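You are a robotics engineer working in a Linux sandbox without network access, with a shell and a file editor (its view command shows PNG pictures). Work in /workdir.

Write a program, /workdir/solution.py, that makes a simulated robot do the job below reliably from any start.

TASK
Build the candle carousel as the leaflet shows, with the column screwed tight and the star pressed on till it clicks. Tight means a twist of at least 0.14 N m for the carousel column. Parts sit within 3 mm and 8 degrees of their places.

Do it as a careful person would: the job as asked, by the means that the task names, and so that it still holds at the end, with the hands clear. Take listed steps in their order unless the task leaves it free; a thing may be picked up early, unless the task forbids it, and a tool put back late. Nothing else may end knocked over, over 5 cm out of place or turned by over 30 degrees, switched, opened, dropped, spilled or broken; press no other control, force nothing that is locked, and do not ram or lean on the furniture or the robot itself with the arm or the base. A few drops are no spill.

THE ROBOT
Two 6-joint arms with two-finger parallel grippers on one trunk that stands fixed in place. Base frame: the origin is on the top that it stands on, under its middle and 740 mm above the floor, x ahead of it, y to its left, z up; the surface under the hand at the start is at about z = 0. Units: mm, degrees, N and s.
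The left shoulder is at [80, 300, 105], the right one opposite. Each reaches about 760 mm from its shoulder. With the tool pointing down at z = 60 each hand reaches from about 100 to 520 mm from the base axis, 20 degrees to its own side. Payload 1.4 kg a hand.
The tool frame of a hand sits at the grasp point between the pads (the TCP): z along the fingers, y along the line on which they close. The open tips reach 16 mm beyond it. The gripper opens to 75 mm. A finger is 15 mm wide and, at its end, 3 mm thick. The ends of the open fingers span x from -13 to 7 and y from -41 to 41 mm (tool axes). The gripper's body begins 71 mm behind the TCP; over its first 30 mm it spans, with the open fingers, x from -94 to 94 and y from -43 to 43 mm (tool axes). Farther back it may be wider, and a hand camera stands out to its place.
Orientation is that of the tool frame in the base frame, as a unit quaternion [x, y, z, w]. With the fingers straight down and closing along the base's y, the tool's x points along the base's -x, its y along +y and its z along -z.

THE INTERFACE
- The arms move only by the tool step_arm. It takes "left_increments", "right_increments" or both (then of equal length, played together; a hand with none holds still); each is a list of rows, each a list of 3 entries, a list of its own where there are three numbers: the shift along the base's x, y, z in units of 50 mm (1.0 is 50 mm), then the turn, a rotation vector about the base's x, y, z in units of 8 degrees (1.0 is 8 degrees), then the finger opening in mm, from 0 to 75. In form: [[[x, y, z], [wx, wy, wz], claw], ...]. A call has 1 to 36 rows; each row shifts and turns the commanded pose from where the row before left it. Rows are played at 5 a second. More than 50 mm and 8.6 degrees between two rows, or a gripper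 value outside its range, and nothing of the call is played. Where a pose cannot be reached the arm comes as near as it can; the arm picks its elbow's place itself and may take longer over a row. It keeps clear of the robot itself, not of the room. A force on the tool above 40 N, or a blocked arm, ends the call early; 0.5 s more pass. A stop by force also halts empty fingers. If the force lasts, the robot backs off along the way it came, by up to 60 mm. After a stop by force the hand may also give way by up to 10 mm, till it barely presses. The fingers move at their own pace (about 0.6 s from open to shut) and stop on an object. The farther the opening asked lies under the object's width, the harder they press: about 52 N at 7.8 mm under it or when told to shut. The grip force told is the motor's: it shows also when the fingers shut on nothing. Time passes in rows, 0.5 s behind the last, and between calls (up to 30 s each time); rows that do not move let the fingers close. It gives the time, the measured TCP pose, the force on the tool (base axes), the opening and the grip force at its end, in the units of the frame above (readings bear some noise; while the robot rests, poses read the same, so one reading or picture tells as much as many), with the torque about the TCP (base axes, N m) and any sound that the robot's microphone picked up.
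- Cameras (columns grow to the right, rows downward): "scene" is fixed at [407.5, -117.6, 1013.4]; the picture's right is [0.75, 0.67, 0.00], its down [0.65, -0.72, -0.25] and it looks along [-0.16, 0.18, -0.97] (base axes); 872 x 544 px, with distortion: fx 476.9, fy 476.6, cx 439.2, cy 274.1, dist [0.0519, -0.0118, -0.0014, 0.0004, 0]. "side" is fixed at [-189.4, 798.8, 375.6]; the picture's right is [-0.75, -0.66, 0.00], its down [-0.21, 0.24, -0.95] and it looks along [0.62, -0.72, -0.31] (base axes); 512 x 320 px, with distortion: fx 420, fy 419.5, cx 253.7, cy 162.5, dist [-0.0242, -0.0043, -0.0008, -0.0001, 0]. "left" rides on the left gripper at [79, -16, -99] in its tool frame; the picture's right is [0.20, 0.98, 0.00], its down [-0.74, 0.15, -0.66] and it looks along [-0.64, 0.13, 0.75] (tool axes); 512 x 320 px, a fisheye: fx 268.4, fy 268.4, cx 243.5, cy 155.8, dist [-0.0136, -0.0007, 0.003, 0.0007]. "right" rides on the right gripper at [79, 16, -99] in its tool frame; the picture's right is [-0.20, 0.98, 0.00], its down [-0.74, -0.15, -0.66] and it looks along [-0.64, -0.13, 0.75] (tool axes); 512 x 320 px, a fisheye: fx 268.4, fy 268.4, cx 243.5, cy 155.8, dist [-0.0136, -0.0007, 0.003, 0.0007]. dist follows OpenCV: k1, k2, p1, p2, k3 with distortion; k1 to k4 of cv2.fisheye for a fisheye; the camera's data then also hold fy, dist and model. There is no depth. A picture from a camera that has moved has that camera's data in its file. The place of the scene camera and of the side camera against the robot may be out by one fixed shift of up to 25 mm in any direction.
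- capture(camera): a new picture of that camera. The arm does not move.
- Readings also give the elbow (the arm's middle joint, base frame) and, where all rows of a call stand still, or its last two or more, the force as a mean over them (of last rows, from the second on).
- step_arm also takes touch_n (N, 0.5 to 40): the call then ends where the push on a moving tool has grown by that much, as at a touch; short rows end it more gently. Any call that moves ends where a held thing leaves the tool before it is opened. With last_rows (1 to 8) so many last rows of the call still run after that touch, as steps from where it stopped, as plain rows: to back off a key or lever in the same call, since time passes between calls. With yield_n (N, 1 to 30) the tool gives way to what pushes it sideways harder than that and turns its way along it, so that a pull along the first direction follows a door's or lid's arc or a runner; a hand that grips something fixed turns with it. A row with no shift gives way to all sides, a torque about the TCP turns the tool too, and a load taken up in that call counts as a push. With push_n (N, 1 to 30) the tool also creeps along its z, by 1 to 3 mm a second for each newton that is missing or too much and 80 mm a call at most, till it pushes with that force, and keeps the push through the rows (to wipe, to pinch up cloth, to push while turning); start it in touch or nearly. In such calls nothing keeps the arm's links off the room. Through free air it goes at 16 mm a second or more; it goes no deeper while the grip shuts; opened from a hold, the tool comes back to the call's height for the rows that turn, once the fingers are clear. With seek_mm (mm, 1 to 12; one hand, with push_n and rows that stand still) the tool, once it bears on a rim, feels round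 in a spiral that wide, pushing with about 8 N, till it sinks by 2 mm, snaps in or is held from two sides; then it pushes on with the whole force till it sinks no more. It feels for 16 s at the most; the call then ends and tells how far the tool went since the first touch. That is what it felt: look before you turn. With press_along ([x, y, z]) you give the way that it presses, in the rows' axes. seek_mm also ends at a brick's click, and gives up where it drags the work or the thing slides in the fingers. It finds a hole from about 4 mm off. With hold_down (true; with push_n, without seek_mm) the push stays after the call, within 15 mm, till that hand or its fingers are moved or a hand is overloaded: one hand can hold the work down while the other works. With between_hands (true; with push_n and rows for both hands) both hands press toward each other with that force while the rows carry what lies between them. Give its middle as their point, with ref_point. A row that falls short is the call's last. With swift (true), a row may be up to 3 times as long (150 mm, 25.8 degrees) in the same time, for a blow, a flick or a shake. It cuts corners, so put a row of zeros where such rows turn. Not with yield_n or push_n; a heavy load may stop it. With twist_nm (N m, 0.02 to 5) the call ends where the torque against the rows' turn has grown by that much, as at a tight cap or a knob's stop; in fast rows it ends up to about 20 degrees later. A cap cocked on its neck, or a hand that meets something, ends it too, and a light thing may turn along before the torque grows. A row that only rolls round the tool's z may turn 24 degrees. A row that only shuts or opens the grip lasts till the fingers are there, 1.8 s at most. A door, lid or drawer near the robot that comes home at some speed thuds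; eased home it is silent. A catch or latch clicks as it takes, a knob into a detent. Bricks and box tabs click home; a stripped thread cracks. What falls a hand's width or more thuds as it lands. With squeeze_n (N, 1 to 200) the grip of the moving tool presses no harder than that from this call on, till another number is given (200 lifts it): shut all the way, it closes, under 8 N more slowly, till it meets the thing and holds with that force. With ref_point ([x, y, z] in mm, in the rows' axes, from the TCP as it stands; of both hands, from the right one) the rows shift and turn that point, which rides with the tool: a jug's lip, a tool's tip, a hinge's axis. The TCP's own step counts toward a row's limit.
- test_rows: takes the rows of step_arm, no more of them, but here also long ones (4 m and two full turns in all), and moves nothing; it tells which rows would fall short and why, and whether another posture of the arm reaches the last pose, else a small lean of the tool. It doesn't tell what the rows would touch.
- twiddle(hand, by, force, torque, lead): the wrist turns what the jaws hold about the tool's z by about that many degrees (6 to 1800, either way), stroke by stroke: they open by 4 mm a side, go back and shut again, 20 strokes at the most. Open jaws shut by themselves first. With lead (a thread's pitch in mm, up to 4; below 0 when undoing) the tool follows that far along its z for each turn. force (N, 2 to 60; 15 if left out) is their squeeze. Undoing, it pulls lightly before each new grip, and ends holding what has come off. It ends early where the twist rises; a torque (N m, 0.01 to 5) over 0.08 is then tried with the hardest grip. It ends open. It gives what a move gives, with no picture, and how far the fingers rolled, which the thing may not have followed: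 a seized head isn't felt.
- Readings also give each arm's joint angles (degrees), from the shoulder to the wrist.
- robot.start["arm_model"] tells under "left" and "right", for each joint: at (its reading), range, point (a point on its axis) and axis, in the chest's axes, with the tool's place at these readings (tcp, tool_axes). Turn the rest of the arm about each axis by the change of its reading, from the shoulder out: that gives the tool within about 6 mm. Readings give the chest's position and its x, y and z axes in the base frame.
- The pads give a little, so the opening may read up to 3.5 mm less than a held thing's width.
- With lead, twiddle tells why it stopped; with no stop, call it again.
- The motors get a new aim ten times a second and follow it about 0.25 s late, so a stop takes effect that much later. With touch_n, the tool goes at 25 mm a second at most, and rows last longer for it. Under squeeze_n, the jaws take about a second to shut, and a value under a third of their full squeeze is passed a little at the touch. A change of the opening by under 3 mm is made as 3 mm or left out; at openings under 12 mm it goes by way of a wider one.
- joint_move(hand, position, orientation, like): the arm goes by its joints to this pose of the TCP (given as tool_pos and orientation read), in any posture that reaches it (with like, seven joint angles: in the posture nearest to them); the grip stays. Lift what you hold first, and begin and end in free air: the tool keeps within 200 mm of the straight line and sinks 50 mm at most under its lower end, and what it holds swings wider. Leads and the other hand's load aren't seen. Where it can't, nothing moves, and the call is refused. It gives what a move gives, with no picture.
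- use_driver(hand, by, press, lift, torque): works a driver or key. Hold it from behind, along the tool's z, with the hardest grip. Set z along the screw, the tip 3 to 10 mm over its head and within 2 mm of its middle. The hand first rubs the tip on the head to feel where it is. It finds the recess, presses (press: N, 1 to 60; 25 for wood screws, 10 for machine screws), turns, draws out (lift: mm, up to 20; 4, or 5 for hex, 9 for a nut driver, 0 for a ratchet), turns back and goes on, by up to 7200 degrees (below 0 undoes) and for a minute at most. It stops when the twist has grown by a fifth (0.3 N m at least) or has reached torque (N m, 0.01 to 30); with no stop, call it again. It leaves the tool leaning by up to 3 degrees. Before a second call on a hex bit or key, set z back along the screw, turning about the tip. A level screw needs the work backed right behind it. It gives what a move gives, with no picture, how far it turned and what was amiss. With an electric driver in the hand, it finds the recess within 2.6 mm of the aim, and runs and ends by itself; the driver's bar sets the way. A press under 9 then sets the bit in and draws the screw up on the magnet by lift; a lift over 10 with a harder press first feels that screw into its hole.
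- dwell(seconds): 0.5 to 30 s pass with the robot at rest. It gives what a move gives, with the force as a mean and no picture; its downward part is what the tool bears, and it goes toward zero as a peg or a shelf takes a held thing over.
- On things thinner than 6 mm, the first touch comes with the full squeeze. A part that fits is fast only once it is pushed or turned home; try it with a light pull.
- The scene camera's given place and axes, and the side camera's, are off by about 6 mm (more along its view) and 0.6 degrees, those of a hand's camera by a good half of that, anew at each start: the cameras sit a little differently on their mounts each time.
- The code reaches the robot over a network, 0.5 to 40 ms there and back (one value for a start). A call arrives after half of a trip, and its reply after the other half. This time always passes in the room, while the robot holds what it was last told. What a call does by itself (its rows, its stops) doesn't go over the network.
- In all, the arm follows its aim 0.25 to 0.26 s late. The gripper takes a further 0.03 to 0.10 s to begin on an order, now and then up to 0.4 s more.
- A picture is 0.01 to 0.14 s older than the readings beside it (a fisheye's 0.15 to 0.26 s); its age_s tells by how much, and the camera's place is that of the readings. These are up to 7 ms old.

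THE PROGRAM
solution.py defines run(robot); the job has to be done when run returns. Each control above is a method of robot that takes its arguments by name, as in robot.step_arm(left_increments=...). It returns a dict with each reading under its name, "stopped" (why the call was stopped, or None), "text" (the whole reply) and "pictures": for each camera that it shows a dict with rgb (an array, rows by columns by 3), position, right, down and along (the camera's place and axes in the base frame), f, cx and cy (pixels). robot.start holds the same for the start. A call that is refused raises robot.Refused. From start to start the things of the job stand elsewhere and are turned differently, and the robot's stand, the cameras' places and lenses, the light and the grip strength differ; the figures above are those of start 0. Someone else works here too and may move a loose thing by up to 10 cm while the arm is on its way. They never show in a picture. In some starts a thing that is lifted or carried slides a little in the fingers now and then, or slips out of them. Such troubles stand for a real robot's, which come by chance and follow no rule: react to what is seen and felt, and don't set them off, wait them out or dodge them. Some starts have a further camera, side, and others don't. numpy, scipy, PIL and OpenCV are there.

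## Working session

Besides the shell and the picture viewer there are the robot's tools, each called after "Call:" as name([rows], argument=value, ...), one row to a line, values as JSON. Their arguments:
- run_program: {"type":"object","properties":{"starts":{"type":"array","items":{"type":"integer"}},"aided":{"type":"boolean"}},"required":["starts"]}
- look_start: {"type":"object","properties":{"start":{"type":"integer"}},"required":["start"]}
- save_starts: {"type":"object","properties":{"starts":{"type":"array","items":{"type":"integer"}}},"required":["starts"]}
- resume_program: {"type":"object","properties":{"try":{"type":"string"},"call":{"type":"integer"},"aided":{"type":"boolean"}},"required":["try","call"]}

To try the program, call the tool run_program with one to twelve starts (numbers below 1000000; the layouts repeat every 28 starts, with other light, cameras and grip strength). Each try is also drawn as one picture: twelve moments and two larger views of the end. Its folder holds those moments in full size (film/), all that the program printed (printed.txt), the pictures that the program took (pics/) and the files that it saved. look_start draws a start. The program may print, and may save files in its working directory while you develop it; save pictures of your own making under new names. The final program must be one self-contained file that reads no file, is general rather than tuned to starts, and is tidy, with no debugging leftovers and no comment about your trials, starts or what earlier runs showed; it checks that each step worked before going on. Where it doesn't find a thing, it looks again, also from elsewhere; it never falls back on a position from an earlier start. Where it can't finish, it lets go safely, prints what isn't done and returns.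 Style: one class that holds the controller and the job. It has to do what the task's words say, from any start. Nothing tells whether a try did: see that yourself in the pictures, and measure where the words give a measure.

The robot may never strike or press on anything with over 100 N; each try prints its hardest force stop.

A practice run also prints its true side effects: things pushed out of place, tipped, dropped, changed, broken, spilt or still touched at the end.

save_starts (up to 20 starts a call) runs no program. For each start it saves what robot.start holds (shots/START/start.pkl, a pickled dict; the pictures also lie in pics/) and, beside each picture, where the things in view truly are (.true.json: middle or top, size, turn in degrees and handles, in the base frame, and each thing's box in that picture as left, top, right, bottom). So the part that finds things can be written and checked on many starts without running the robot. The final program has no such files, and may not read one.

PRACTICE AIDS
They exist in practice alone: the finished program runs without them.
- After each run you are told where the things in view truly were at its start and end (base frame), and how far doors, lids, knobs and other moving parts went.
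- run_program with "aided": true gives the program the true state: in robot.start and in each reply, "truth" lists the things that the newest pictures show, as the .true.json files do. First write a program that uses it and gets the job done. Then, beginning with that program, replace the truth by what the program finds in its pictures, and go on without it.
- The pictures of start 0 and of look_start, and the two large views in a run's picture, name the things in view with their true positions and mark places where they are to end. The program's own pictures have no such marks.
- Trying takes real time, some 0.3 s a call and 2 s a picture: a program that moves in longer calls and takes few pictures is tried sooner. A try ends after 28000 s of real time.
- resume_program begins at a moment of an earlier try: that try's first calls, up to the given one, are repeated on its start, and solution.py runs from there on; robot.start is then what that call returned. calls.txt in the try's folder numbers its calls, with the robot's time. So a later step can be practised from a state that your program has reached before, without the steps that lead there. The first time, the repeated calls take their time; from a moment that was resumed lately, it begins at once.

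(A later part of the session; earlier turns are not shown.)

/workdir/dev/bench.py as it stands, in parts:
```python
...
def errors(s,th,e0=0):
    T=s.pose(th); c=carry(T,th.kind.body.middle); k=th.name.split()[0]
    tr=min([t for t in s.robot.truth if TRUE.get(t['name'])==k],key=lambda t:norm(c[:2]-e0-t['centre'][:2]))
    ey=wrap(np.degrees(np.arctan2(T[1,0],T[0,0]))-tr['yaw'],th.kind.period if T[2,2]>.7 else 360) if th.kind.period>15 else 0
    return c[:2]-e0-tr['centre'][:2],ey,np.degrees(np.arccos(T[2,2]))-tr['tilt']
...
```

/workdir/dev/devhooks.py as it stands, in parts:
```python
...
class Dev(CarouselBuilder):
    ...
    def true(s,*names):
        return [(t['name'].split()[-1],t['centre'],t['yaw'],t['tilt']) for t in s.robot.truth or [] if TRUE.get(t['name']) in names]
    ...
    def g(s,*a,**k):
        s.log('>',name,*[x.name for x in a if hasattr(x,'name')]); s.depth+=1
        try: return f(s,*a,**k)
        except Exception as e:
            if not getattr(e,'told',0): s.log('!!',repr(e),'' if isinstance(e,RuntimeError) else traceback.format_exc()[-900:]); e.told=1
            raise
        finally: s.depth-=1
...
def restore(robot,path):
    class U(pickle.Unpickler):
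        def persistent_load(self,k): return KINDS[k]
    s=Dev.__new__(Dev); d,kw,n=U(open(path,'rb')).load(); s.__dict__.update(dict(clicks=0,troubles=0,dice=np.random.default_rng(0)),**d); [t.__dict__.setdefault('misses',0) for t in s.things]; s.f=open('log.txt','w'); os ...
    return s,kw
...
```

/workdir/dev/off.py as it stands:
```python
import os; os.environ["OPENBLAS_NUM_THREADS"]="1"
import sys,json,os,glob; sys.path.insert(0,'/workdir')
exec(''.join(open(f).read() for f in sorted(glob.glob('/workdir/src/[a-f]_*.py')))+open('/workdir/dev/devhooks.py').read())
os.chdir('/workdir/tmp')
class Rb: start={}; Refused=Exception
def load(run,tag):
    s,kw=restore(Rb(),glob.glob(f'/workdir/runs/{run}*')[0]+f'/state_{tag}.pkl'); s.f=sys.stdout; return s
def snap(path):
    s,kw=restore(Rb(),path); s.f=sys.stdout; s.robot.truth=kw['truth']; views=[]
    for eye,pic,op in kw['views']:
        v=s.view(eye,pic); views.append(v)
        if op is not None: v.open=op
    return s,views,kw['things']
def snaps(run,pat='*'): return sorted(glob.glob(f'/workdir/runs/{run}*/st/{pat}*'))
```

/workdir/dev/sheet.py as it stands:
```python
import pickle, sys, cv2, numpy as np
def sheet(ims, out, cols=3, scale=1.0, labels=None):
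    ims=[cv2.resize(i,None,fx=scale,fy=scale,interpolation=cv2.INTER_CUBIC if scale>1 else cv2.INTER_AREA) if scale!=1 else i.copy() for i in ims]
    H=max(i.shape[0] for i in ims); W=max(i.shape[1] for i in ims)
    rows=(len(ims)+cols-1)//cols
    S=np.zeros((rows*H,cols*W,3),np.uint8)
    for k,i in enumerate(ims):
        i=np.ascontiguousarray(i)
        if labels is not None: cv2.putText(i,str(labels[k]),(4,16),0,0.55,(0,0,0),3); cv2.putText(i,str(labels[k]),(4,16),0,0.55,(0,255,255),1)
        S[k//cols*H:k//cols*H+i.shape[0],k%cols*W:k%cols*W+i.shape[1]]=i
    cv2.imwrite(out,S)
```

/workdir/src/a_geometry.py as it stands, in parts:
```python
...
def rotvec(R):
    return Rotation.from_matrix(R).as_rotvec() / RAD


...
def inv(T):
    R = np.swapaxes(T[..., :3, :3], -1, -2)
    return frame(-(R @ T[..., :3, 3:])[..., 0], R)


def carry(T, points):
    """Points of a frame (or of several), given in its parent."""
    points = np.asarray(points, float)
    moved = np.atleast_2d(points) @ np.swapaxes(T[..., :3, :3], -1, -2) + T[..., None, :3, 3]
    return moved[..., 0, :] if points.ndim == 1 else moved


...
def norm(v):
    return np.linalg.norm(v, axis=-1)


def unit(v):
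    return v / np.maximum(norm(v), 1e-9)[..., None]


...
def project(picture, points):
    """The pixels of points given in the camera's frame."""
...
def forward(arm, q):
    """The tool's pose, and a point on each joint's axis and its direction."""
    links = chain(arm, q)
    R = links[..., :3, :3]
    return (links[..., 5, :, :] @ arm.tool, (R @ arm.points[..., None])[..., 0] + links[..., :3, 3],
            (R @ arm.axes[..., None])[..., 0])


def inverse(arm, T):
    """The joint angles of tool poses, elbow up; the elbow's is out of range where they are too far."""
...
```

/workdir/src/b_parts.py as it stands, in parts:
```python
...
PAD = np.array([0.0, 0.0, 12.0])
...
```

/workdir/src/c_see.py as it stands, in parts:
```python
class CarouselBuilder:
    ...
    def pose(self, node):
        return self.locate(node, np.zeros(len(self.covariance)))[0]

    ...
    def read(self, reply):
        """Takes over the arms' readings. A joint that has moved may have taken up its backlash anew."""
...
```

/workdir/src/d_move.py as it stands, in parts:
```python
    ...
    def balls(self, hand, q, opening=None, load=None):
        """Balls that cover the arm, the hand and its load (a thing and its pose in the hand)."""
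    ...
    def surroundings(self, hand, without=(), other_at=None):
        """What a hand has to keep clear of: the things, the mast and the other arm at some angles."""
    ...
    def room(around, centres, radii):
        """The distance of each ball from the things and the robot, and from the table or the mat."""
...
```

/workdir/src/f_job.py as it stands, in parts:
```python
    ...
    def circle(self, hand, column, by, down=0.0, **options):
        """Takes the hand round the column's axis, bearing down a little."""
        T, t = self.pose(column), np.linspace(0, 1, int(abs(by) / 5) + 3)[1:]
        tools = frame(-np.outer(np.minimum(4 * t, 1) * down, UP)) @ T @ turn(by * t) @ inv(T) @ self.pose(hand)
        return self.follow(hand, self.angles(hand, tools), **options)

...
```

```bash
cd /workdir && cat > tmp/q2.py <<'E'
exec(open('/workdir/dev/off.py').read())
for run in sorted(glob.glob('/workdir/runs/03[23]_*')):
    run=os.path.basename(run); best={}
    for p in sorted(glob.glob(f'/workdir/runs/{run}/st/*observe*')):
        s,kw=restore(Rb(),p)
        for h in s.hands:
            if h.q[3]>77 : best.setdefault(h.side,[]).append((round(h.q[3],1),round(inverse(h.arm,h.aim)[3],1),round(h.q[4]),round(h.q[5])))
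    for h in s.hands:
        print(run,h.side,'err',h.errors[0].round(1),'sag',h.errors[1].round(2),'loc',rotvec(h.local[:3,:3]).round(1),sorted(set(best.get(h.side,[])))[-4:])
E
python tmp/q2.py
```

```text
032_start0 left err [-0.5 -0.3 -0.3 -0.9 -1.1  1.7] sag [ 0.    0.07  0.11  0.16  0.2  -0.  ] loc [-0.1  0.2 -0.3] [(np.float64(78.5), np.float64(78.6), 96, 34), (np.float64(82.2), np.float64(81.5), 105, 20), (np.float64(83.7), np.float64(83.3), 107, 28), (np.float64(86.4), np.float64(86.2), 90, 0)]
032_start0 right err [-0.4  0.1 -0.3 -1.1 -1.9  0.1] sag [0.   0.04 0.05 0.2  0.17 0.  ] loc [-0.   0.2 -0.1] [(np.float64(82.1), np.float64(84.2), 39, -76), (np.float64(83.2), np.float64(83.8), 43, -88), (np.float64(85.8), np.float64(86.1), 91, 0), (np.float64(86.2), np.float64(86.2), 90, -1)]
032_start11 left err [-0.3  0.5 -0.9  1.3  0.2  1.3] sag [0.   0.05 0.16 0.21 0.57 0.  ] loc [ 0.   0.1 -0.1] [(np.float64(80.0), np.float64(79.7), 90, 4), (np.float64(81.6), np.float64(81.2), 88, -2), (np.float64(81.6), np.float64(81.2), 89, -2), (np.float64(86.0), np.float64(86.1), 90, 0)]
032_start11 right err [ 0.3 -0.1  0.4  1.   0.5 -1.5] sag [0.   0.04 0.01 0.28 0.28 0.  ] loc [ 0.   0.1 -0.4] [(np.float64(79.5), np.float64(79.6), 90, 3), (np.float64(79.6), np.float64(79.6), 90, 3), (np.float64(85.8), np.float64(85.9), 91, 1), (np.float64(86.1), np.float64(86.0), 90, 0)]
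032_start24 left err [ 0.9  0.2 -0.  -2.5  1.6 -1.1] sag [0.   0.05 0.07 0.22 0.28 0.  ] loc [-0.1 -0.2  0.3] [(np.float64(81.9), np.float64(81.0), 97, 15), (np.float64(82.0), np.float64(81.0), 97, 15), (np.float64(82.7), np.float64(82.6), 88, 4), (np.float64(85.8), np.float64(85.9), 89, 0)]
032_start24 right err [-0.4 -0.1  0.6 -0.6  0.6 -0.1] sag [0.   0.05 0.   0.32 0.18 0.  ] loc [-0.1  0.1 -0.1] [(np.float64(78.7), np.float64(79.4), 41, -78), (np.float64(82.7), np.float64(83.0), 38, -72), (np.float64(85.9), np.float64(86.1), 90, 1), (np.float64(86.0), np.float64(86.1), 90, 0)]
032_start9 left err [-0.9  0.2 -0.8  2.5 -1.6 -1.8] sag [0.   0.05 0.15 0.17 0.31 0.  ] loc [-0.2 -0.3  0.3] [(np.float64(79.4), np.float64(79.0), 91, 8), (np.float64(81.0), np.float64(80.8), 85, -39), (np.float64(85.9), np.float64(85.9), 90, 1), (np.float64(86.4), np.float64(86.0), 90, 0)]
032_start9 right err [ 0.2  0.1  0.2 -0.2 -2.3  2.2] sag [ 0.    0.03 -0.    0.13  0.35  0.  ] loc [ 0.1  0.1 -0.3] [(np.float64(82.7), np.float64(82.2), 42, -83), (np.float64(83.3), np.float64(82.3), 42, -83), (np.float64(86.1), np.float64(86.0), 90, -1), (np.float64(86.1), np.float64(86.0), 90, 0)]
033_start22 left err [ 0.4 -0.5  0.6  0.5  0.7 -0.8] sag [0.   0.06 0.08 0.15 0.   0.  ] loc [0.1 0.2 0.1] [(np.float64(85.8), np.float64(85.9), 90, 0)]
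033_start22 right err [-1.1 -1.7 -1.1  4.7 -1.8  0.2] sag [0.   0.09 0.24 0.42 0.36 0.01] loc [ 0.4 -0.3 -0.2] [(np.float64(80.0), np.float64(83.8), 43, -93), (np.float64(80.0), np.float64(84.0), 46, -90), (np.float64(85.8), np.float64(86.0), 90, 0), (np.float64(86.5), np.float64(86.2), 90, 0)]
033_start24 left err [ 1.   0.1 -0.5 -2.4  1.6 -1. ] sag [0.   0.06 0.14 0.09 0.47 0.  ] loc [-0.  -0.2  0.3] [(np.float64(79.6), np.float64(79.0), 111, 35), (np.float64(79.6), np.float64(79.6), 113, 71), (np.float64(79.7), np.float64(79.6), 113, 71), (np.float64(85.7), np.float64(86.1), 90, 0)]
033_start24 right err [-0.4  0.2 -0.1 -0.6  0.6 -0. ] sag [0.   0.05 0.1  0.19 0.14 0.  ] loc [-0.1  0.1 -0.2] [(np.float64(82.9), np.float64(83.0), 37, -76), (np.float64(83.0), np.float64(83.0), 37, -76), (np.float64(85.9), np.float64(86.1), 90, 0), (np.float64(86.2), np.float64(86.1), 90, 0)]
033_start25 left err [-1.2 -0.7  1.4 -2.5  0.2  0.1] sag [ 0.    0.02 -0.1  -0.18  0.04  0.  ] loc [ 0.7 -0.8 -0.7] [(np.float64(85.8), np.float64(85.8), 89, -1), (np.float64(86.0), np.float64(85.9), 90, 0)]
033_start25 right err [ 1.2 -0.6 -0.5 -4.8  0.   2.9] sag [0.   0.06 0.09 0.01 0.03 0.  ] loc [0.2 0.5 0.2] [(np.float64(85.5), np.float64(85.5), 90, -1), (np.float64(85.8), np.float64(86.0), 90, 0), (np.float64(86.3), np.float64(86.4), 90, 0)]
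033_start3 left err [ 0.4  0.5  0.1 -1.4  0.2 -2.4] sag [0.   0.05 0.05 0.35 0.25 0.  ] loc [0.1 0.2 0.3] [(np.float64(79.2), np.float64(79.0), 65, -58), (np.float64(79.3), np.float64(79.2), 93, 55), (np.float64(79.3), np.float64(79.4), 98, 35), (np.float64(86.0), np.float64(86.1), 90, 0)]
033_start3 right err [ 0.   0.1 -0.9  0.4  0.7 -3.6] sag [ 0.    0.05  0.04 -0.03  0.16  0.  ] loc [ 0.   0.  -0.7] [(np.float64(86.0), np.float64(85.9), 90, 0), (np.float64(86.1), np.float64(86.0), 90, 0), (np.float64(86.2), np.float64(86.0), 90, 0), (np.float64(86.2), np.float64(86.2), 91, 0)]
033_start5 left err [-0.5  0.3  0.9 -1.5 -0.6 -1.6] sag [ 0.    0.05 -0.12  0.21  0.1   0.  ] loc [-0.1 -0.2  0.3] [(np.float64(79.3), np.float64(78.8), 88, -11), (np.float64(85.6), np.float64(85.7), 90, 0)]
033_start5 right err [-0.4  0.1 -0.7 -2.6 -2.9 -1.5] sag [ 0.    0.06  0.18 -0.06  0.25  0.  ] loc [ 0.1  0.3 -0.6] [(np.float64(82.6), np.float64(83.4), 44, -80), (np.float64(83.3), np.float64(83.9), 43, -81), (np.float64(85.7), np.float64(85.9), 90, 0), (np.float64(86.3), np.float64(86.1), 90, 1)]
033_start9 left err [-0.8  0.2 -0.5  2.3 -1.5 -1.7] sag [0.   0.06 0.1  0.4  0.37 0.  ] loc [-0.1 -0.4  0.4] [(np.float64(81.3), np.float64(81.6), 85, -45), (np.float64(81.4), np.float64(81.1), 89, -1), (np.float64(86.1), np.float64(85.8), 90, 0), (np.float64(86.2), np.float64(86.0), 90, 0)]
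033_start9 right err [-0.  -0.   0.  -0.3 -2.2  2.1] sag [ 0.    0.04  0.02  0.2   0.28 -0.  ] loc [-0.   0.1 -0.2] [(np.float64(85.6), np.float64(85.7), 90, 0), (np.float64(85.8), np.float64(85.8), 90, 1)]
```

```bash
cd /workdir && ls runs/033_start22/ runs/033_start22/film; ./ov.sh 033_start22 1 2 145 146 159 160; cat ov.sh
```

```text
runs/033_start22/:
calls.txt
film
film.png
log.txt
moves.txt
ov
pics
printed.txt
solution.py
st
state_candle_0.pkl
state_column_0.pkl
state_column_9.pkl

runs/033_start22/film:
00_0s.png
01_19s.png
02_34s.png
03_80s.png
04_101s.png
05_127s.png
06_154s.png
07_188s.png
08_232s.png
09_297s.png
10_354s.png
11_403s.png
#!/bin/bash
# ov.sh run scale cols n1 n2 ...
cd /workdir; python - "$@" <<'P'
import sys,glob; sys.path.insert(0,'dev')
from sheet import *
r=glob.glob('runs/'+sys.argv[1]+'*')[0]; fs=[f for n in sys.argv[4:] for f in sorted(glob.glob(f'{r}/ov/{int(n):04d}*.jpg'))]
sheet([cv2.imread(f) for f in fs],'tmp/a.png',int(sys.argv[3]),float(sys.argv[2]),[f[-9:-4] for f in fs])
P
```

View /workdir/tmp/a.png

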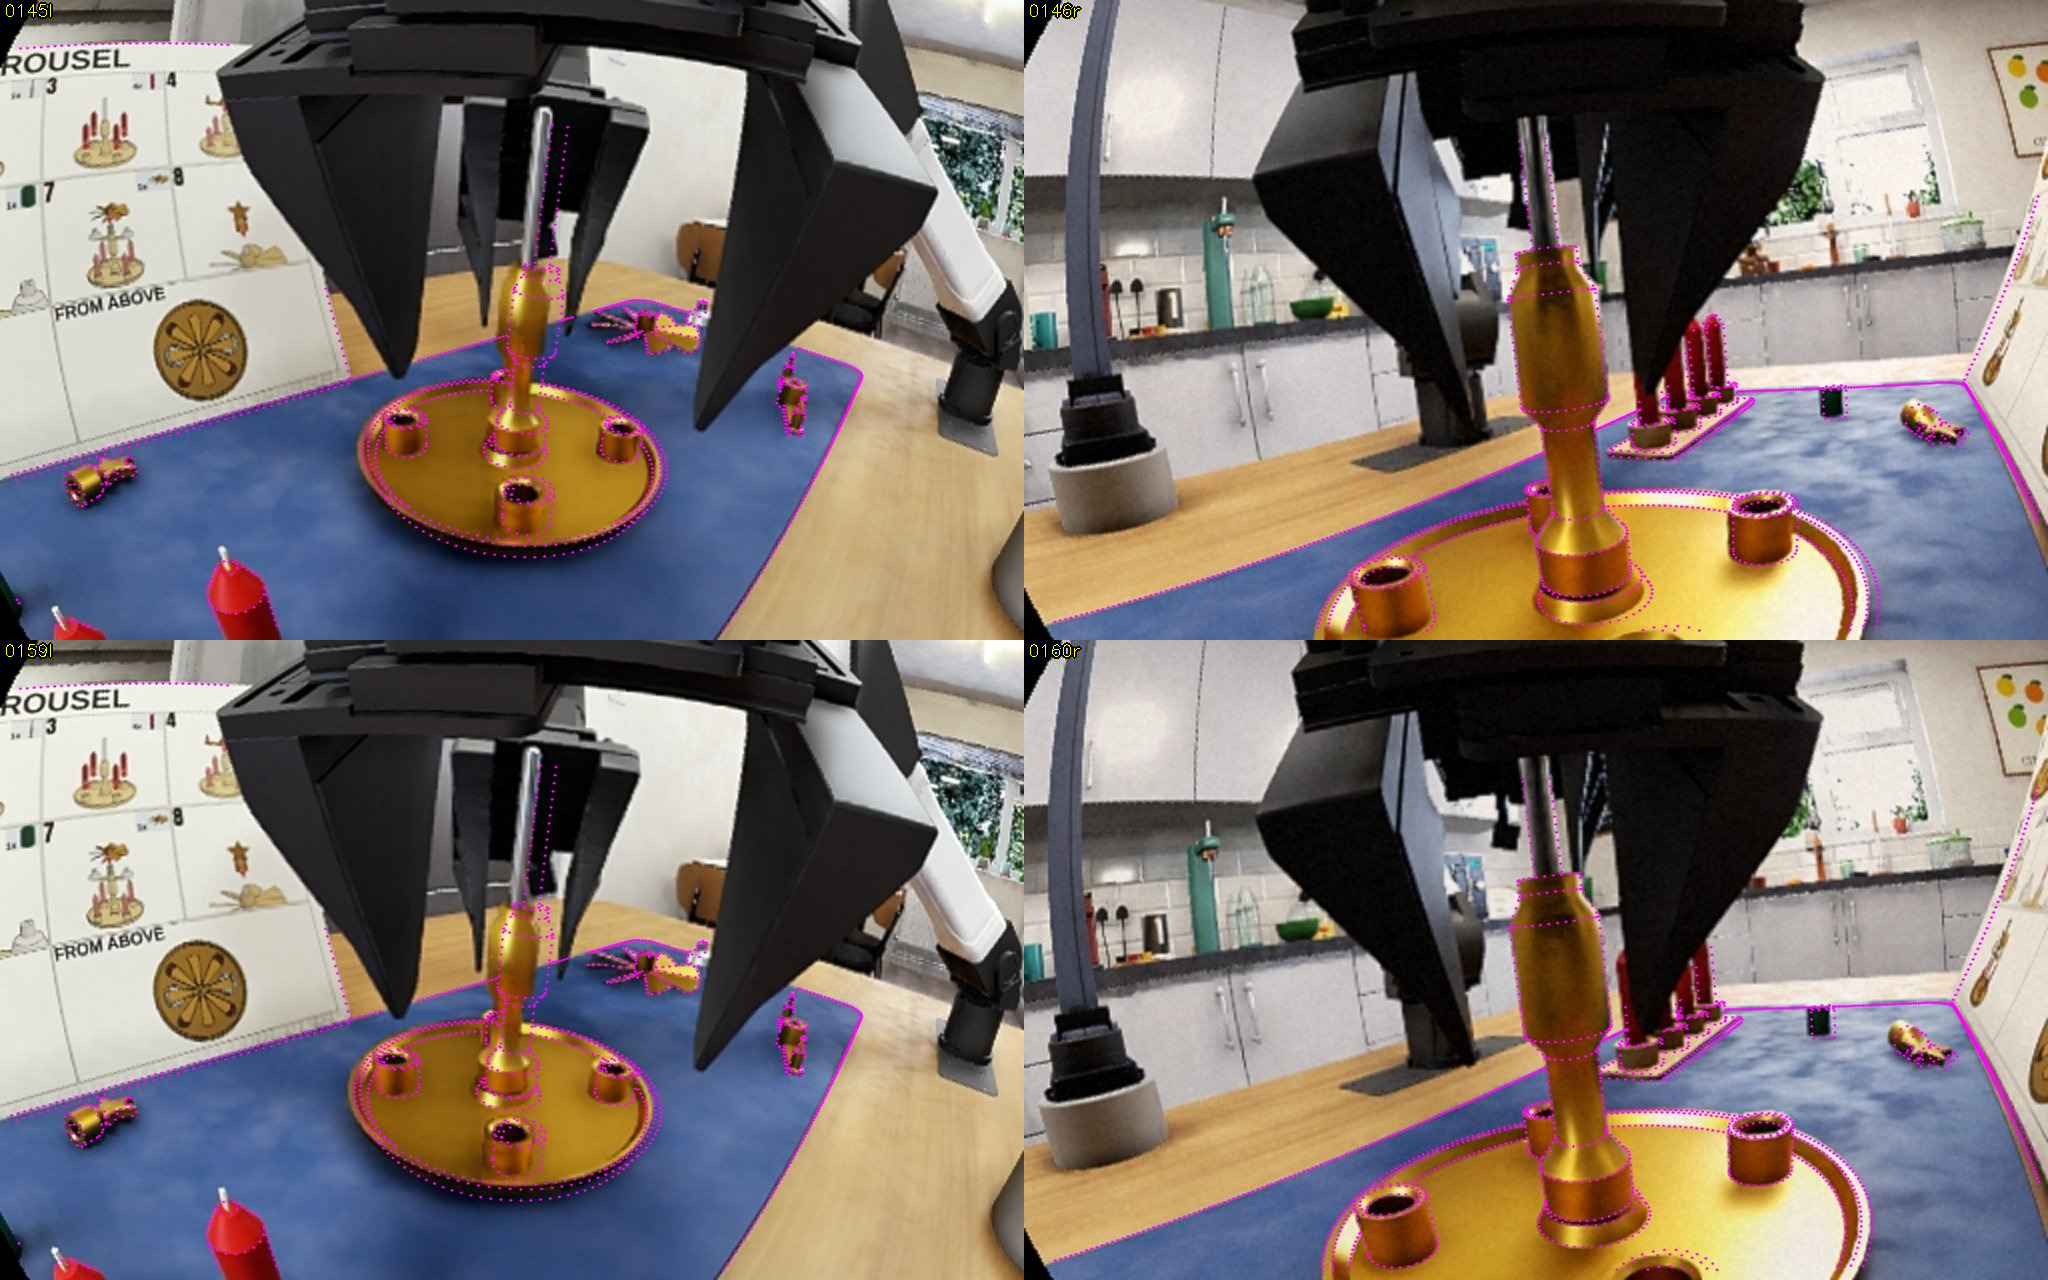

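View /workdir/runs/033_start22/film/09_297s.png

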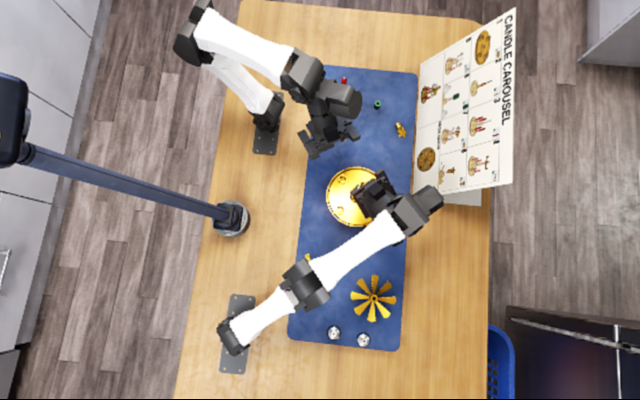

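```bash
cd /workdir && cat > tmp/q3.py <<'E'
exec(open('/workdir/dev/off.py').read())
s,v,t=snap(snaps('033_start22','0146*observe')[0]); h=s.right
print(h.arm.points, h.arm.axes)
def rep(q):
    tool,P,A=forward(h.arm,np.array(q,float))
    u=unit(P[3]-P[2]); w=np.cross(A[3],u); R=np.array([u,A[3],w])
    for name,p in dict(cam=(82,16,-102),palm=(-44,0,-88),back=(-44,0,-200),wc=(-44,0,-166),tcp=(0,0,0)).items():
        print(name,(R@(carry(tool,p)-P[3])).round(), end=' ')
    print()
rep(h.q+h.errors[0]); rep([0,0,100,86,90,0]); rep([43,47,48,82.4,37.6,-76]); rep([43,47,48,83.1,39.7,-83])
c,r=s.balls(h,h.q); ar=s.surroundings(h,[s.column]); th,g=s.room(ar,c,r); print(th.min(),c[th.argmin()],g.min()); print(s.pose(s.leaflet)[:3,3], c[-5:])
T=inv(s.pose(h)); print('rod top',carry(T@s.pose(s.column),(0,0,178)))
E
python tmp/q3.py
```

```text
[[  60.1  -300.1    64.1 ]
 [  80.1  -300.07  105.  ]
 [  80.1  -300.12  369.  ]
 [  20.06 -300.13  613.96]
 [ -19.43 -300.16  688.04]
 [  19.98 -264.94  688.04]] [[ 0.  0.  1.]
 [-0.  1. -0.]
 [-0.  1.  0.]
 [-0.  1. -0.]
 [ 1.  0. -0.]
 [-0.  1.  0.]]
cam [-40. -36. 208.] palm [-19.  59. 125.] back [ -8. -25.  51.] wc [-11.   0.  73.] tcp [-30.  95. 215.] 
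cam [-148.   16.  115.] palm [-26.  -0. 150.] back [-7. -0. 40.] wc [-13.  -0.  73.] tcp [-84.  -0. 229.] 
cam [-68. -21. 201.] palm [-13.  62. 121.] back [ -6. -27.  53.] wc [-8.  0. 74.] tcp [-33. 106. 207.] 
cam [-56. -29. 205.] palm [-15.  60. 123.] back [ -6. -26.  52.] wc [-9.  0. 74.] tcp [-31. 100. 212.] 
52.07380250286885 [322.75  69.42  85.27] 14.712457569833589
[586.65 324.68  -0.3 ] [[292.71 -90.22 294.32]
 [329.74 -56.83 301.92]
 [366.77 -23.43 309.53]
 [403.8    9.96 317.13]
 [433.91  35.68 243.1 ]]
rod top [-90.84  -5.19 -55.96]
```

```bash
cd /workdir && cat > tmp/q4.py <<'E'
exec(open('/workdir/dev/off.py').read())
for run in sorted(glob.glob('/workdir/runs/03[23]_*')):
    run=os.path.basename(run); out=[]
    for p in sorted(glob.glob(f'/workdir/runs/{run}/st/*observe_column*')):
        s,kw=restore(Rb(),p)
        for h in s.hands:
            M=inv(s.pose(s.column))@s.pose(h); pad=carry(M,PAD)
            if norm(pad[:2])<12: out.append((s.robot.n,h.side[0],round(pad[2]),round(np.degrees(np.arccos(-M[2,2]))),carry(inv(M),(0,0,178)).round().astype(int).tolist()[::2]))
    print(run,*out[1::3])
E
python tmp/q4.py
```

```text
032_start0 (56, 'r', 79, 50, [-75, -52]) (75, 'r', 80, 50, [-76, -51]) (85, 'r', 93, 50, [-64, -45]) (107, 'r', 75, 49, [-76, -57]) (128, 'r', 79, 49, [-74, -54]) (148, 'r', 81, 49, [-73, -52]) (736, 'r', 204, 58, [22, 25])
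032_start11 (64, 'l', 90, 50, [-75, -36]) (73, 'l', 80, 50, [-75, -52]) (87, 'l', 80, 50, [-76, -51]) (104, 'l', 81, 50, [-75, -50]) (123, 'l', 78, 50, [-76, -53]) (142, 'l', 79, 51, [-77, -51]) (649, 'r', 204, 50, [19, 29])
032_start24 (54, 'r', 78, 50, [-76, -52]) (65, 'r', 78, 49, [-76, -53]) (75, 'r', 78, 48, [-74, -55]) (96, 'r', 82, 49, [-73, -51]) (115, 'r', 84, 50, [-72, -49]) (135, 'r', 73, 49, [-79, -56])
032_start9 (80, 'r', 80, 50, [-76, -51]) (91, 'r', 80, 49, [-75, -52]) (103, 'r', 79, 49, [-75, -52]) (121, 'r', 75, 49, [-78, -55]) (141, 'r', 79, 50, [-78, -49]) (164, 'r', 79, 49, [-76, -53])
033_start22 (58, 'r', 79, 50, [-76, -52]) (73, 'r', 77, 51, [-81, -49]) (84, 'r', 89, 50, [-68, -46]) (106, 'r', 80, 49, [-78, -47])
033_start24 (58, 'r', 79, 50, [-76, -51]) (73, 'r', 79, 49, [-76, -51]) (82, 'r', 79, 48, [-75, -52]) (101, 'r', 82, 49, [-74, -49]) (121, 'r', 80, 50, [-76, -49]) (139, 'r', 77, 51, [-80, -49]) (600, 'r', 203, 51, [20, 28])
033_start25
033_start3 (69, 'l', 79, 51, [-77, -50]) (81, 'l', 80, 51, [-76, -50]) (91, 'l', 89, 52, [-67, -47]) (112, 'l', 80, 52, [-77, -48]) (133, 'l', 80, 51, [-76, -50]) (153, 'l', 81, 52, [-76, -48]) (175, 'l', 82, 51, [-74, -50])
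033_start5 (55, 'r', 78, 50, [-76, -52]) (67, 'r', 78, 50, [-76, -52]) (77, 'r', 78, 49, [-75, -54]) (97, 'r', 80, 48, [-72, -55]) (118, 'r', 79, 49, [-72, -56]) (138, 'r', 78, 50, [-72, -57])
033_start9 (59, 'r', 80, 50, [-75, -51]) (66, 'r', 79, 50, [-75, -51]) (79, 'r', 79, 50, [-76, -51]) (96, 'r', 86, 50, [-69, -48]) (117, 'r', 81, 50, [-72, -52]) (136, 'r', 80, 51, [-75, -51]) (173, 'r', 77, 72, [-92, -30])
```

```bash
cd /workdir && cat > tmp/q4.py <<'E'
exec(open('/workdir/dev/off.py').read())
for p in sorted(glob.glob(f'/workdir/runs/033_start22/st/*observe_column*')):
    s,kw=restore(Rb(),p); h=s.right
    M=inv(s.pose(s.column))@s.pose(h); pad=carry(M,PAD); s.robot.truth=kw['truth']
    if 78<s.robot.n: print(s.robot.n,pad.round(1),round(np.degrees(np.arccos(-M[2,2]))),carry(inv(M),(0,0,178)).round(),h.q.round(1),s.pose(s.dish)[:3,3],s.true('dish'), h.lag[3])
E
python tmp/q4.py; ./ov.sh 033_start22 1 2 121 122 131 132
```

```text
80 [-3.7 -0.7 77.1] 48 [-78.  -2. -53.] [ 56.   13.  102.1  12.2  86.   -4.3] [332.82 102.76   7.79] [('dish', [338.0, 99.0, 21.0], -88.0, 0)] [1.11 0.04 0.5 ]
84 [ 2.3  0.9 88.5] 50 [-68.  -1. -46.] [ 45.2  44.7  47.5  74.7  43.6 -79.7] [331.25 101.62   7.73] [('dish', [338.0, 99.0, 21.0], -88.0, 0)] [0.56 0.09 0.56]
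92 [-1.7 -6.4 80.5] 49 [-77.  -1. -48.] [ 44.1  46.3  46.4  78.1  43.  -81.9] [331.03 101.76   7.75] [('dish', [338.0, 99.0, 21.0], -88.0, 0)] [-0.16  0.15  0.62]
100 [-0.8 -4.7 78.6] 49 [-78.   2. -50.] [ 43.6  45.1  49.9  77.   40.9 -84.2] [330.71 101.79   7.8 ] [('dish', [339.0, 99.0, 21.0], -88.0, 0)] [-0.01  0.13  0.71]
106 [-0.9 -5.5 80.3] 49 [-78.   2. -47.] [ 43.2  45.6  48.9  78.4  40.3 -85.7] [330.59 101.49   7.85] [('dish', [339.0, 99.0, 21.0], -88.0, 0)] [-0.02  0.13  0.71]
115 [-0.5 -4.5 82.2] 50 [-76.  -1. -47.] [ 43.2  45.8  48.3  79.4  40.  -89.1] [330.71 101.72   7.88] [('dish', [339.0, 99.0, 21.0], -88.0, 0)] [0.26 0.14 0.6 ]
122 [ 4.5 -6.8 79.9] 50 [-80.   1. -46.] [ 42.8  46.7  47.4  79.5  39.7 -91.4] [330.83 101.91   7.93] [('dish', [339.0, 99.0, 21.0], -88.0, 0)] [-0.61  0.14  0.63]
132 [11.7 -6.6 82.5] 48 [-77.   4. -46.] [ 43.3  47.4  44.9  79.6  41.5 -91.8] [330.85 101.65   7.98] [('dish', [340.0, 100.0, 21.0], -89.0, 0)] [-2.65  0.14  0.69]
146 [  0.  -14.6  65.4] 46 [-91.  -5. -56.] [ 43.1  47.4  48.2  80.   43.3 -93.3] [332.1  102.55   8.  ] [('dish', [342.0, 103.0, 21.0], -89.0, 0)] [-4.5   0.14  0.73]
160 [  1.2 -16.4  63.3] 45 [-92.  -2. -58.] [ 44.1  48.4  45.9  80.   45.9 -90.3] [332.24 103.27   8.06] [('dish', [345.0, 107.0, 21.0], -89.0, 0)] [-6.16  0.09  0.75]
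```

View /workdir/tmp/a.png

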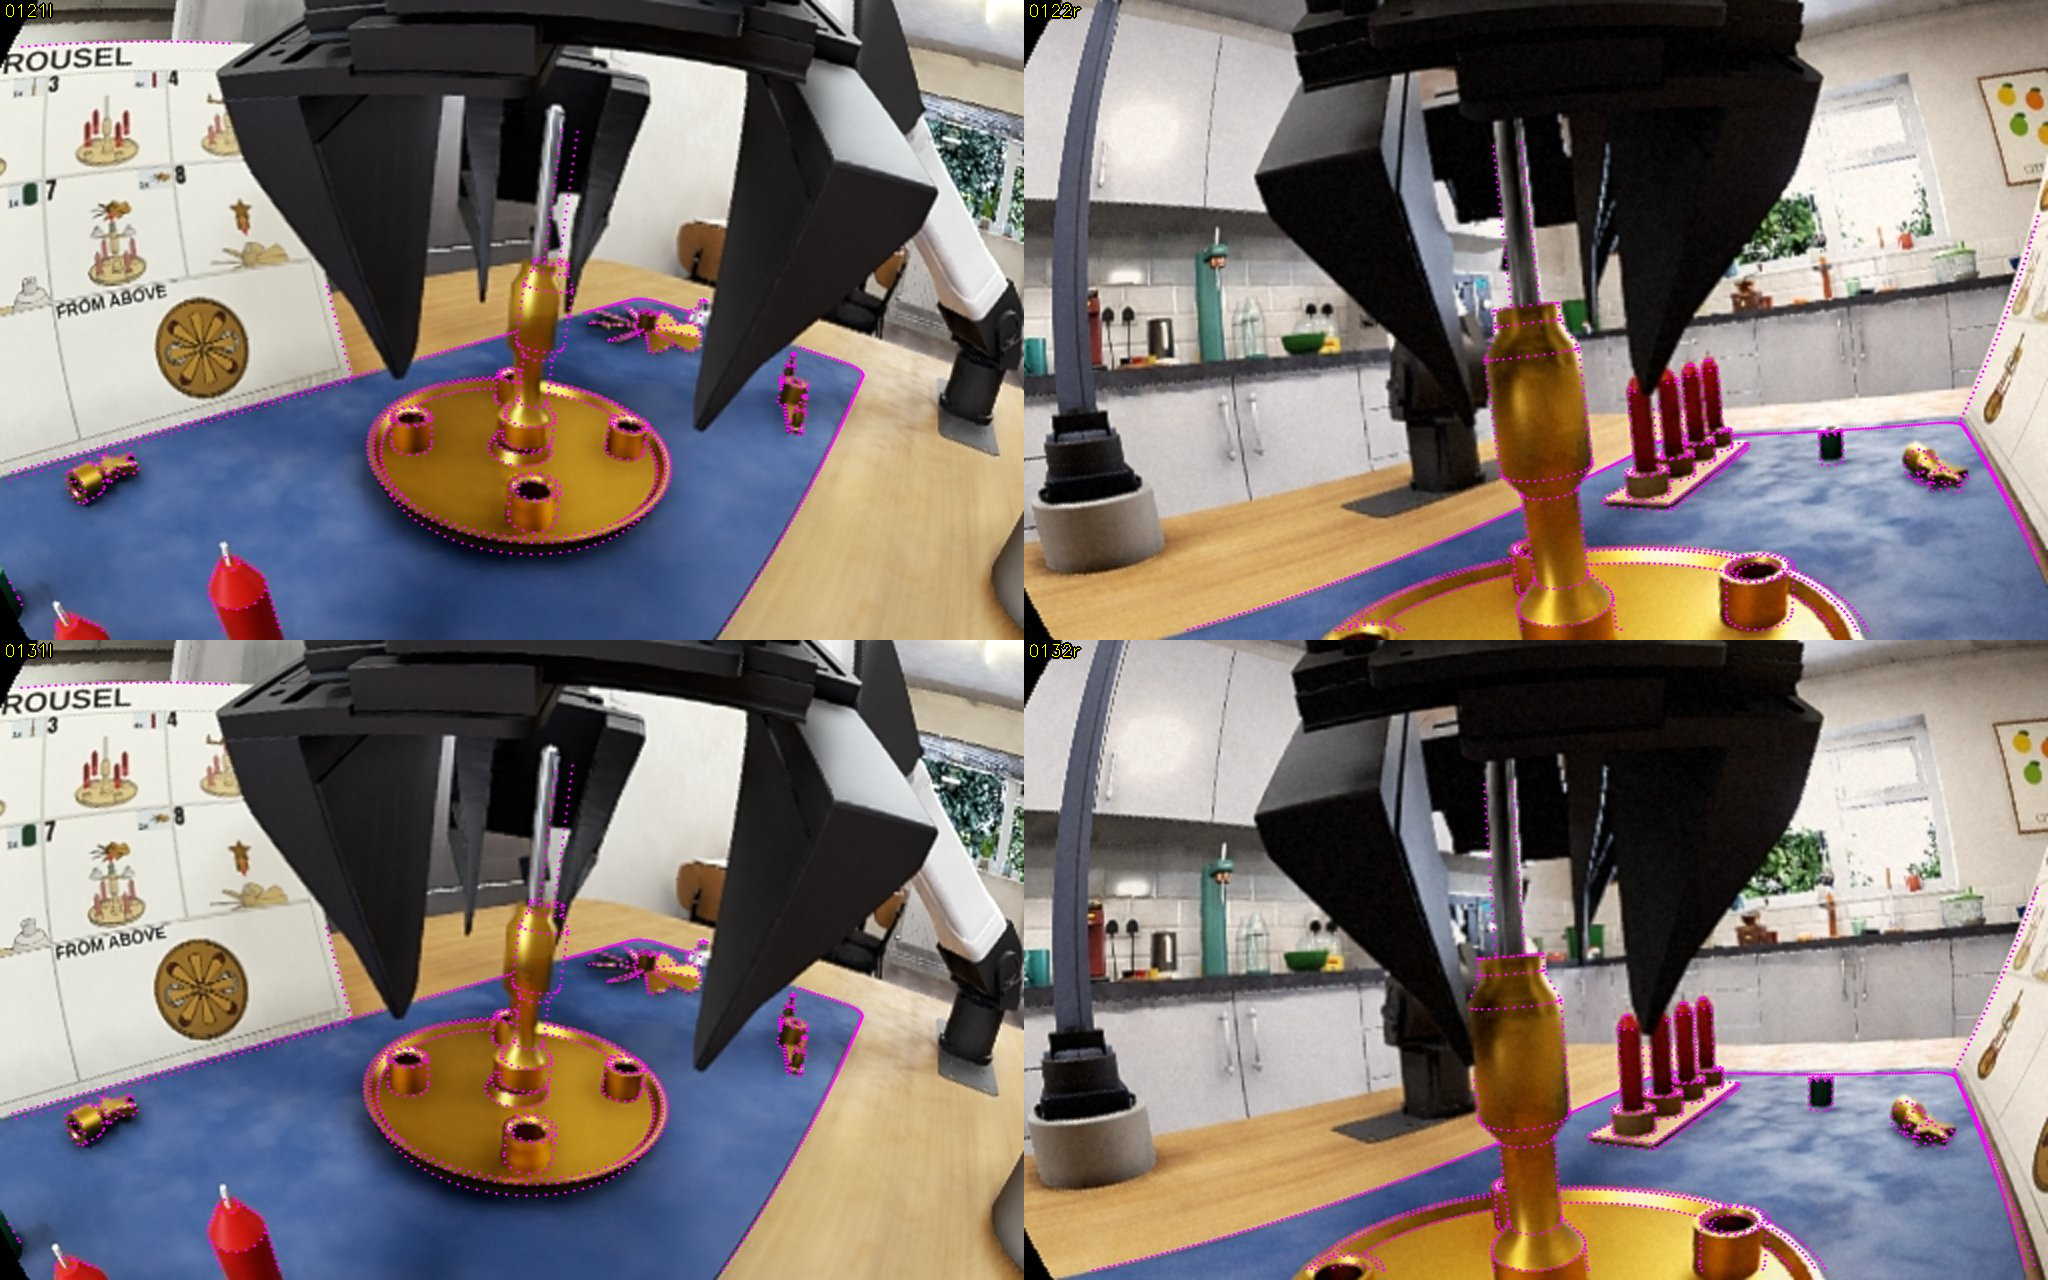

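```bash
cd /workdir && grep -n "candle 4" runs/033_start5/log.txt | grep -v "look" | head -12; awk '/CHECKPOINT candle4_0/{f=1} f' runs/033_start5/log.txt | sed -n 14,42p | cut -c1-200
```

```text
211: 309    64  > mount candle 4
212: 309    64   > find candle 4
214: 313    65    recover candle 4 True [0.43 0.44 0.44 0.47] 71 moved [-0.2 -0.7 -0.8] [ 0.4  1.2 -0.1]
215: 313    65   plan candle 4 left tilt 28 stop None
216: 313    65   > pick left hand candle 4
217: 316    65    recover candle 4 True [0.58 0.57 0.57 0.55] 86 moved [ 0.5 -0.2 -0.7] [1.1 0.8 6.6]
222: 323    66    grip candle 4 gap 14.0 pad in part [ 0.4 -0.6 52.9]
225: 325    66    recover candle 4 True [0.66 0.66 0.66 0.59] 88 moved [ 2.6 -3.4  0.3] [-2.  -1.4 -0.6]
232: 333    69    recover candle 4 True [0.38 0.38 0.39 0.36] 130 moved [-0.6  1.1  1.1] [-0.3 -0.  -0. ]
244: 369    72    recover candle 4 True [0.54 0.55 0.53 0.55] 119 moved [ 2.  -2.3  5.1] [-0.5 -0.7 -0.6]
248: 378    72  > mount candle 4
258: 381    73  > mount candle 4
 323    66   > lift left hand
 325    66    look candle 4:0.39/92 sur 4 AMISS candle 4
 325    66    recover candle 4 True [0.66 0.66 0.66 0.59] 88 moved [ 2.6 -3.4  0.3] [-2.  -1.4 -0.6]
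 325    66   > come_over left hand
 327    67    look candle 4:0.52/88 column:0.33/76 sur 1
 330    68    look dish:0.56/2272 bell:0.24/23 bell 2:0.23/8 sur 5
 331    68   > enter left hand
 333    68    look dish:0.55/1336 candle 4:0.38/130 bell:0.36/29 sur 4 AMISS candle 4
 333    68    offset [-0.6  1.1 36.8] rot [-0.1 -0.2 -0. ] F [-4.5 -0.2  3.5] 
 333    69    recover candle 4 True [0.38 0.38 0.39 0.36] 130 moved [-0.6  1.1  1.1] [-0.3 -0.  -0. ]
 343    69    trim [ 9.1 -8.  -5.4 -0.7 -0.6 -0. ] -> [-4.8  3.7 -2.6  0.3  1.2 -0.5] 10
 345    69    look dish:0.43/1316 candle 4:0.40/131 candle 2:0.31/92 wheel:0.15/162 collar:0.38/48 yoke:0.29/105 column:0.31/244 sur 14
 345    69    offset [ 2.6 -8.4 33.3] rot [-3.2 -1.9 -0.1] F [-6.5  3.4 13.8] 
 355    69    trim [-4.7  3.  -3.4  0.3  1.5  0. ] -> [-7.4  6.5 -2.4  1.1  1.6  0. ] 10
 357    70    look dish:0.30/1326 candle 4:0.55/131 candle 2:0.25/94 candle 3:0.36/110 wheel:0.19/161 collar:0.32/48 bell:0.18/30 yoke:0.19/110 column:0.23/231 sur 13 AMISS dish
 357    70    offset [  3.6 -12.3  31.1] rot [-4.4 -1.8 -0.1] F [-11.8   6.1  20.2] 
 357    70    recover dish True [0.46 0.47 0.46 0.45] 1309 moved [ 1.5 -1.2 -0.1] [ 0.   0.  -0.1]
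 367    71    trim [-6.1  7.7 -2.8  1.2  1.9  0. ] -> [-6.   6.5 -1.8  0.9  1.3 -0.2] 10
 369    71    look dish:0.27/1341 candle 4:0.38/131 rack:0.34/394 candle 2:0.02/94 candle 3:0.23/110 wheel:0.11/171 collar:0.09/46 bell:0.11/29 yoke:0.10/106 column:0.28/235 sur 7 AMISS dish candle 4
 369    71    offset [ 1.4 -7.6 27.2] rot [-3.2 -1.2 -0. ] F [-16.5   3.8  23.2] 
 369    71    recover dish True [0.31 0.24 0.24 0.28] 1338 moved [ 1.5 -0.3  0. ] [ 0.  -0.   1.1]
 369    72    recover candle 4 True [0.54 0.55 0.53 0.55] 119 moved [ 2.  -2.3  5.1] [-0.5 -0.7 -0.6]
 378    72      reply ['stops so far: 1, the hardest at 40 N', 'stopped in row 5 (left hand): the force on the tool passed its limit at 40 N (the readings are from after the stop)']
 378    72    !! RuntimeError('the left hand was held up: stopped in row 5 (left hand): the force on the tool passed its limit at 40 N (the readings are from after the stop); the commanded pose is now
 378    72  > back_off
 378    72  > mount candle 4
 378    72   > come_over left hand
 379    72      reply ['stops so far: 1, the hardest at 40 N']
 379    72    !! RuntimeError('the left hand was held up: None') 
```

```bash
cd /workdir && cat > tmp/q5.py <<'E'
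exec(open('/workdir/dev/off.py').read())
ims=[]
for n in ('0333','0345'):
    s,vs,t=snap(snaps('033_start5',n+'*observe')[0]); h=s.left
    v=[v for v in vs if v.eye.name=='right'][0]; cam=s.pose(v.eye); z=4
    im=cv2.resize(np.uint8(255*(v.picture['rgb'][:,:,::-1]/255)**0.5),None,fx=z,fy=z,interpolation=cv2.INTER_CUBIC)
    raw=im.copy()
    c,r=s.balls(h,h.q); L=carry(inv(cam),c)
    for p,rr,l in zip(project(v.picture,L),r,L):
        if rr<30: cv2.circle(im,tuple(((p+.5)*z).round().astype(int).tolist()),int(rr*268/norm(l)*z),(0,255,0),1)
    print(n,carry(inv(s.pose(h))@s.pose(s.column),(0,0,178)), carry(inv(s.pose(h)),cam[:3,3]))
    p=project(v.picture,carry(inv(cam)@s.pose(h),(-44,0,-50)))*z; x,y=int(p[0]),int(p[1])
    for i in (raw,im):
        i=np.pad(i,((500,500),(500,500),(0,0))); ims.append(i[y+500-400:y+500+400,x+500-450:x+500+450][::-1,::-1])
cv2.imwrite('a.png',np.vstack([np.hstack(ims[:2]),np.hstack(ims[2:])]))
E
python tmp/q5.py
```

```text
0333 [-94.56  13.45 -50.83] [ -10.01 -285.78    3.87]
0345 [-93.72  14.65 -55.48] [  -1.34 -283.58   -7.28]
```

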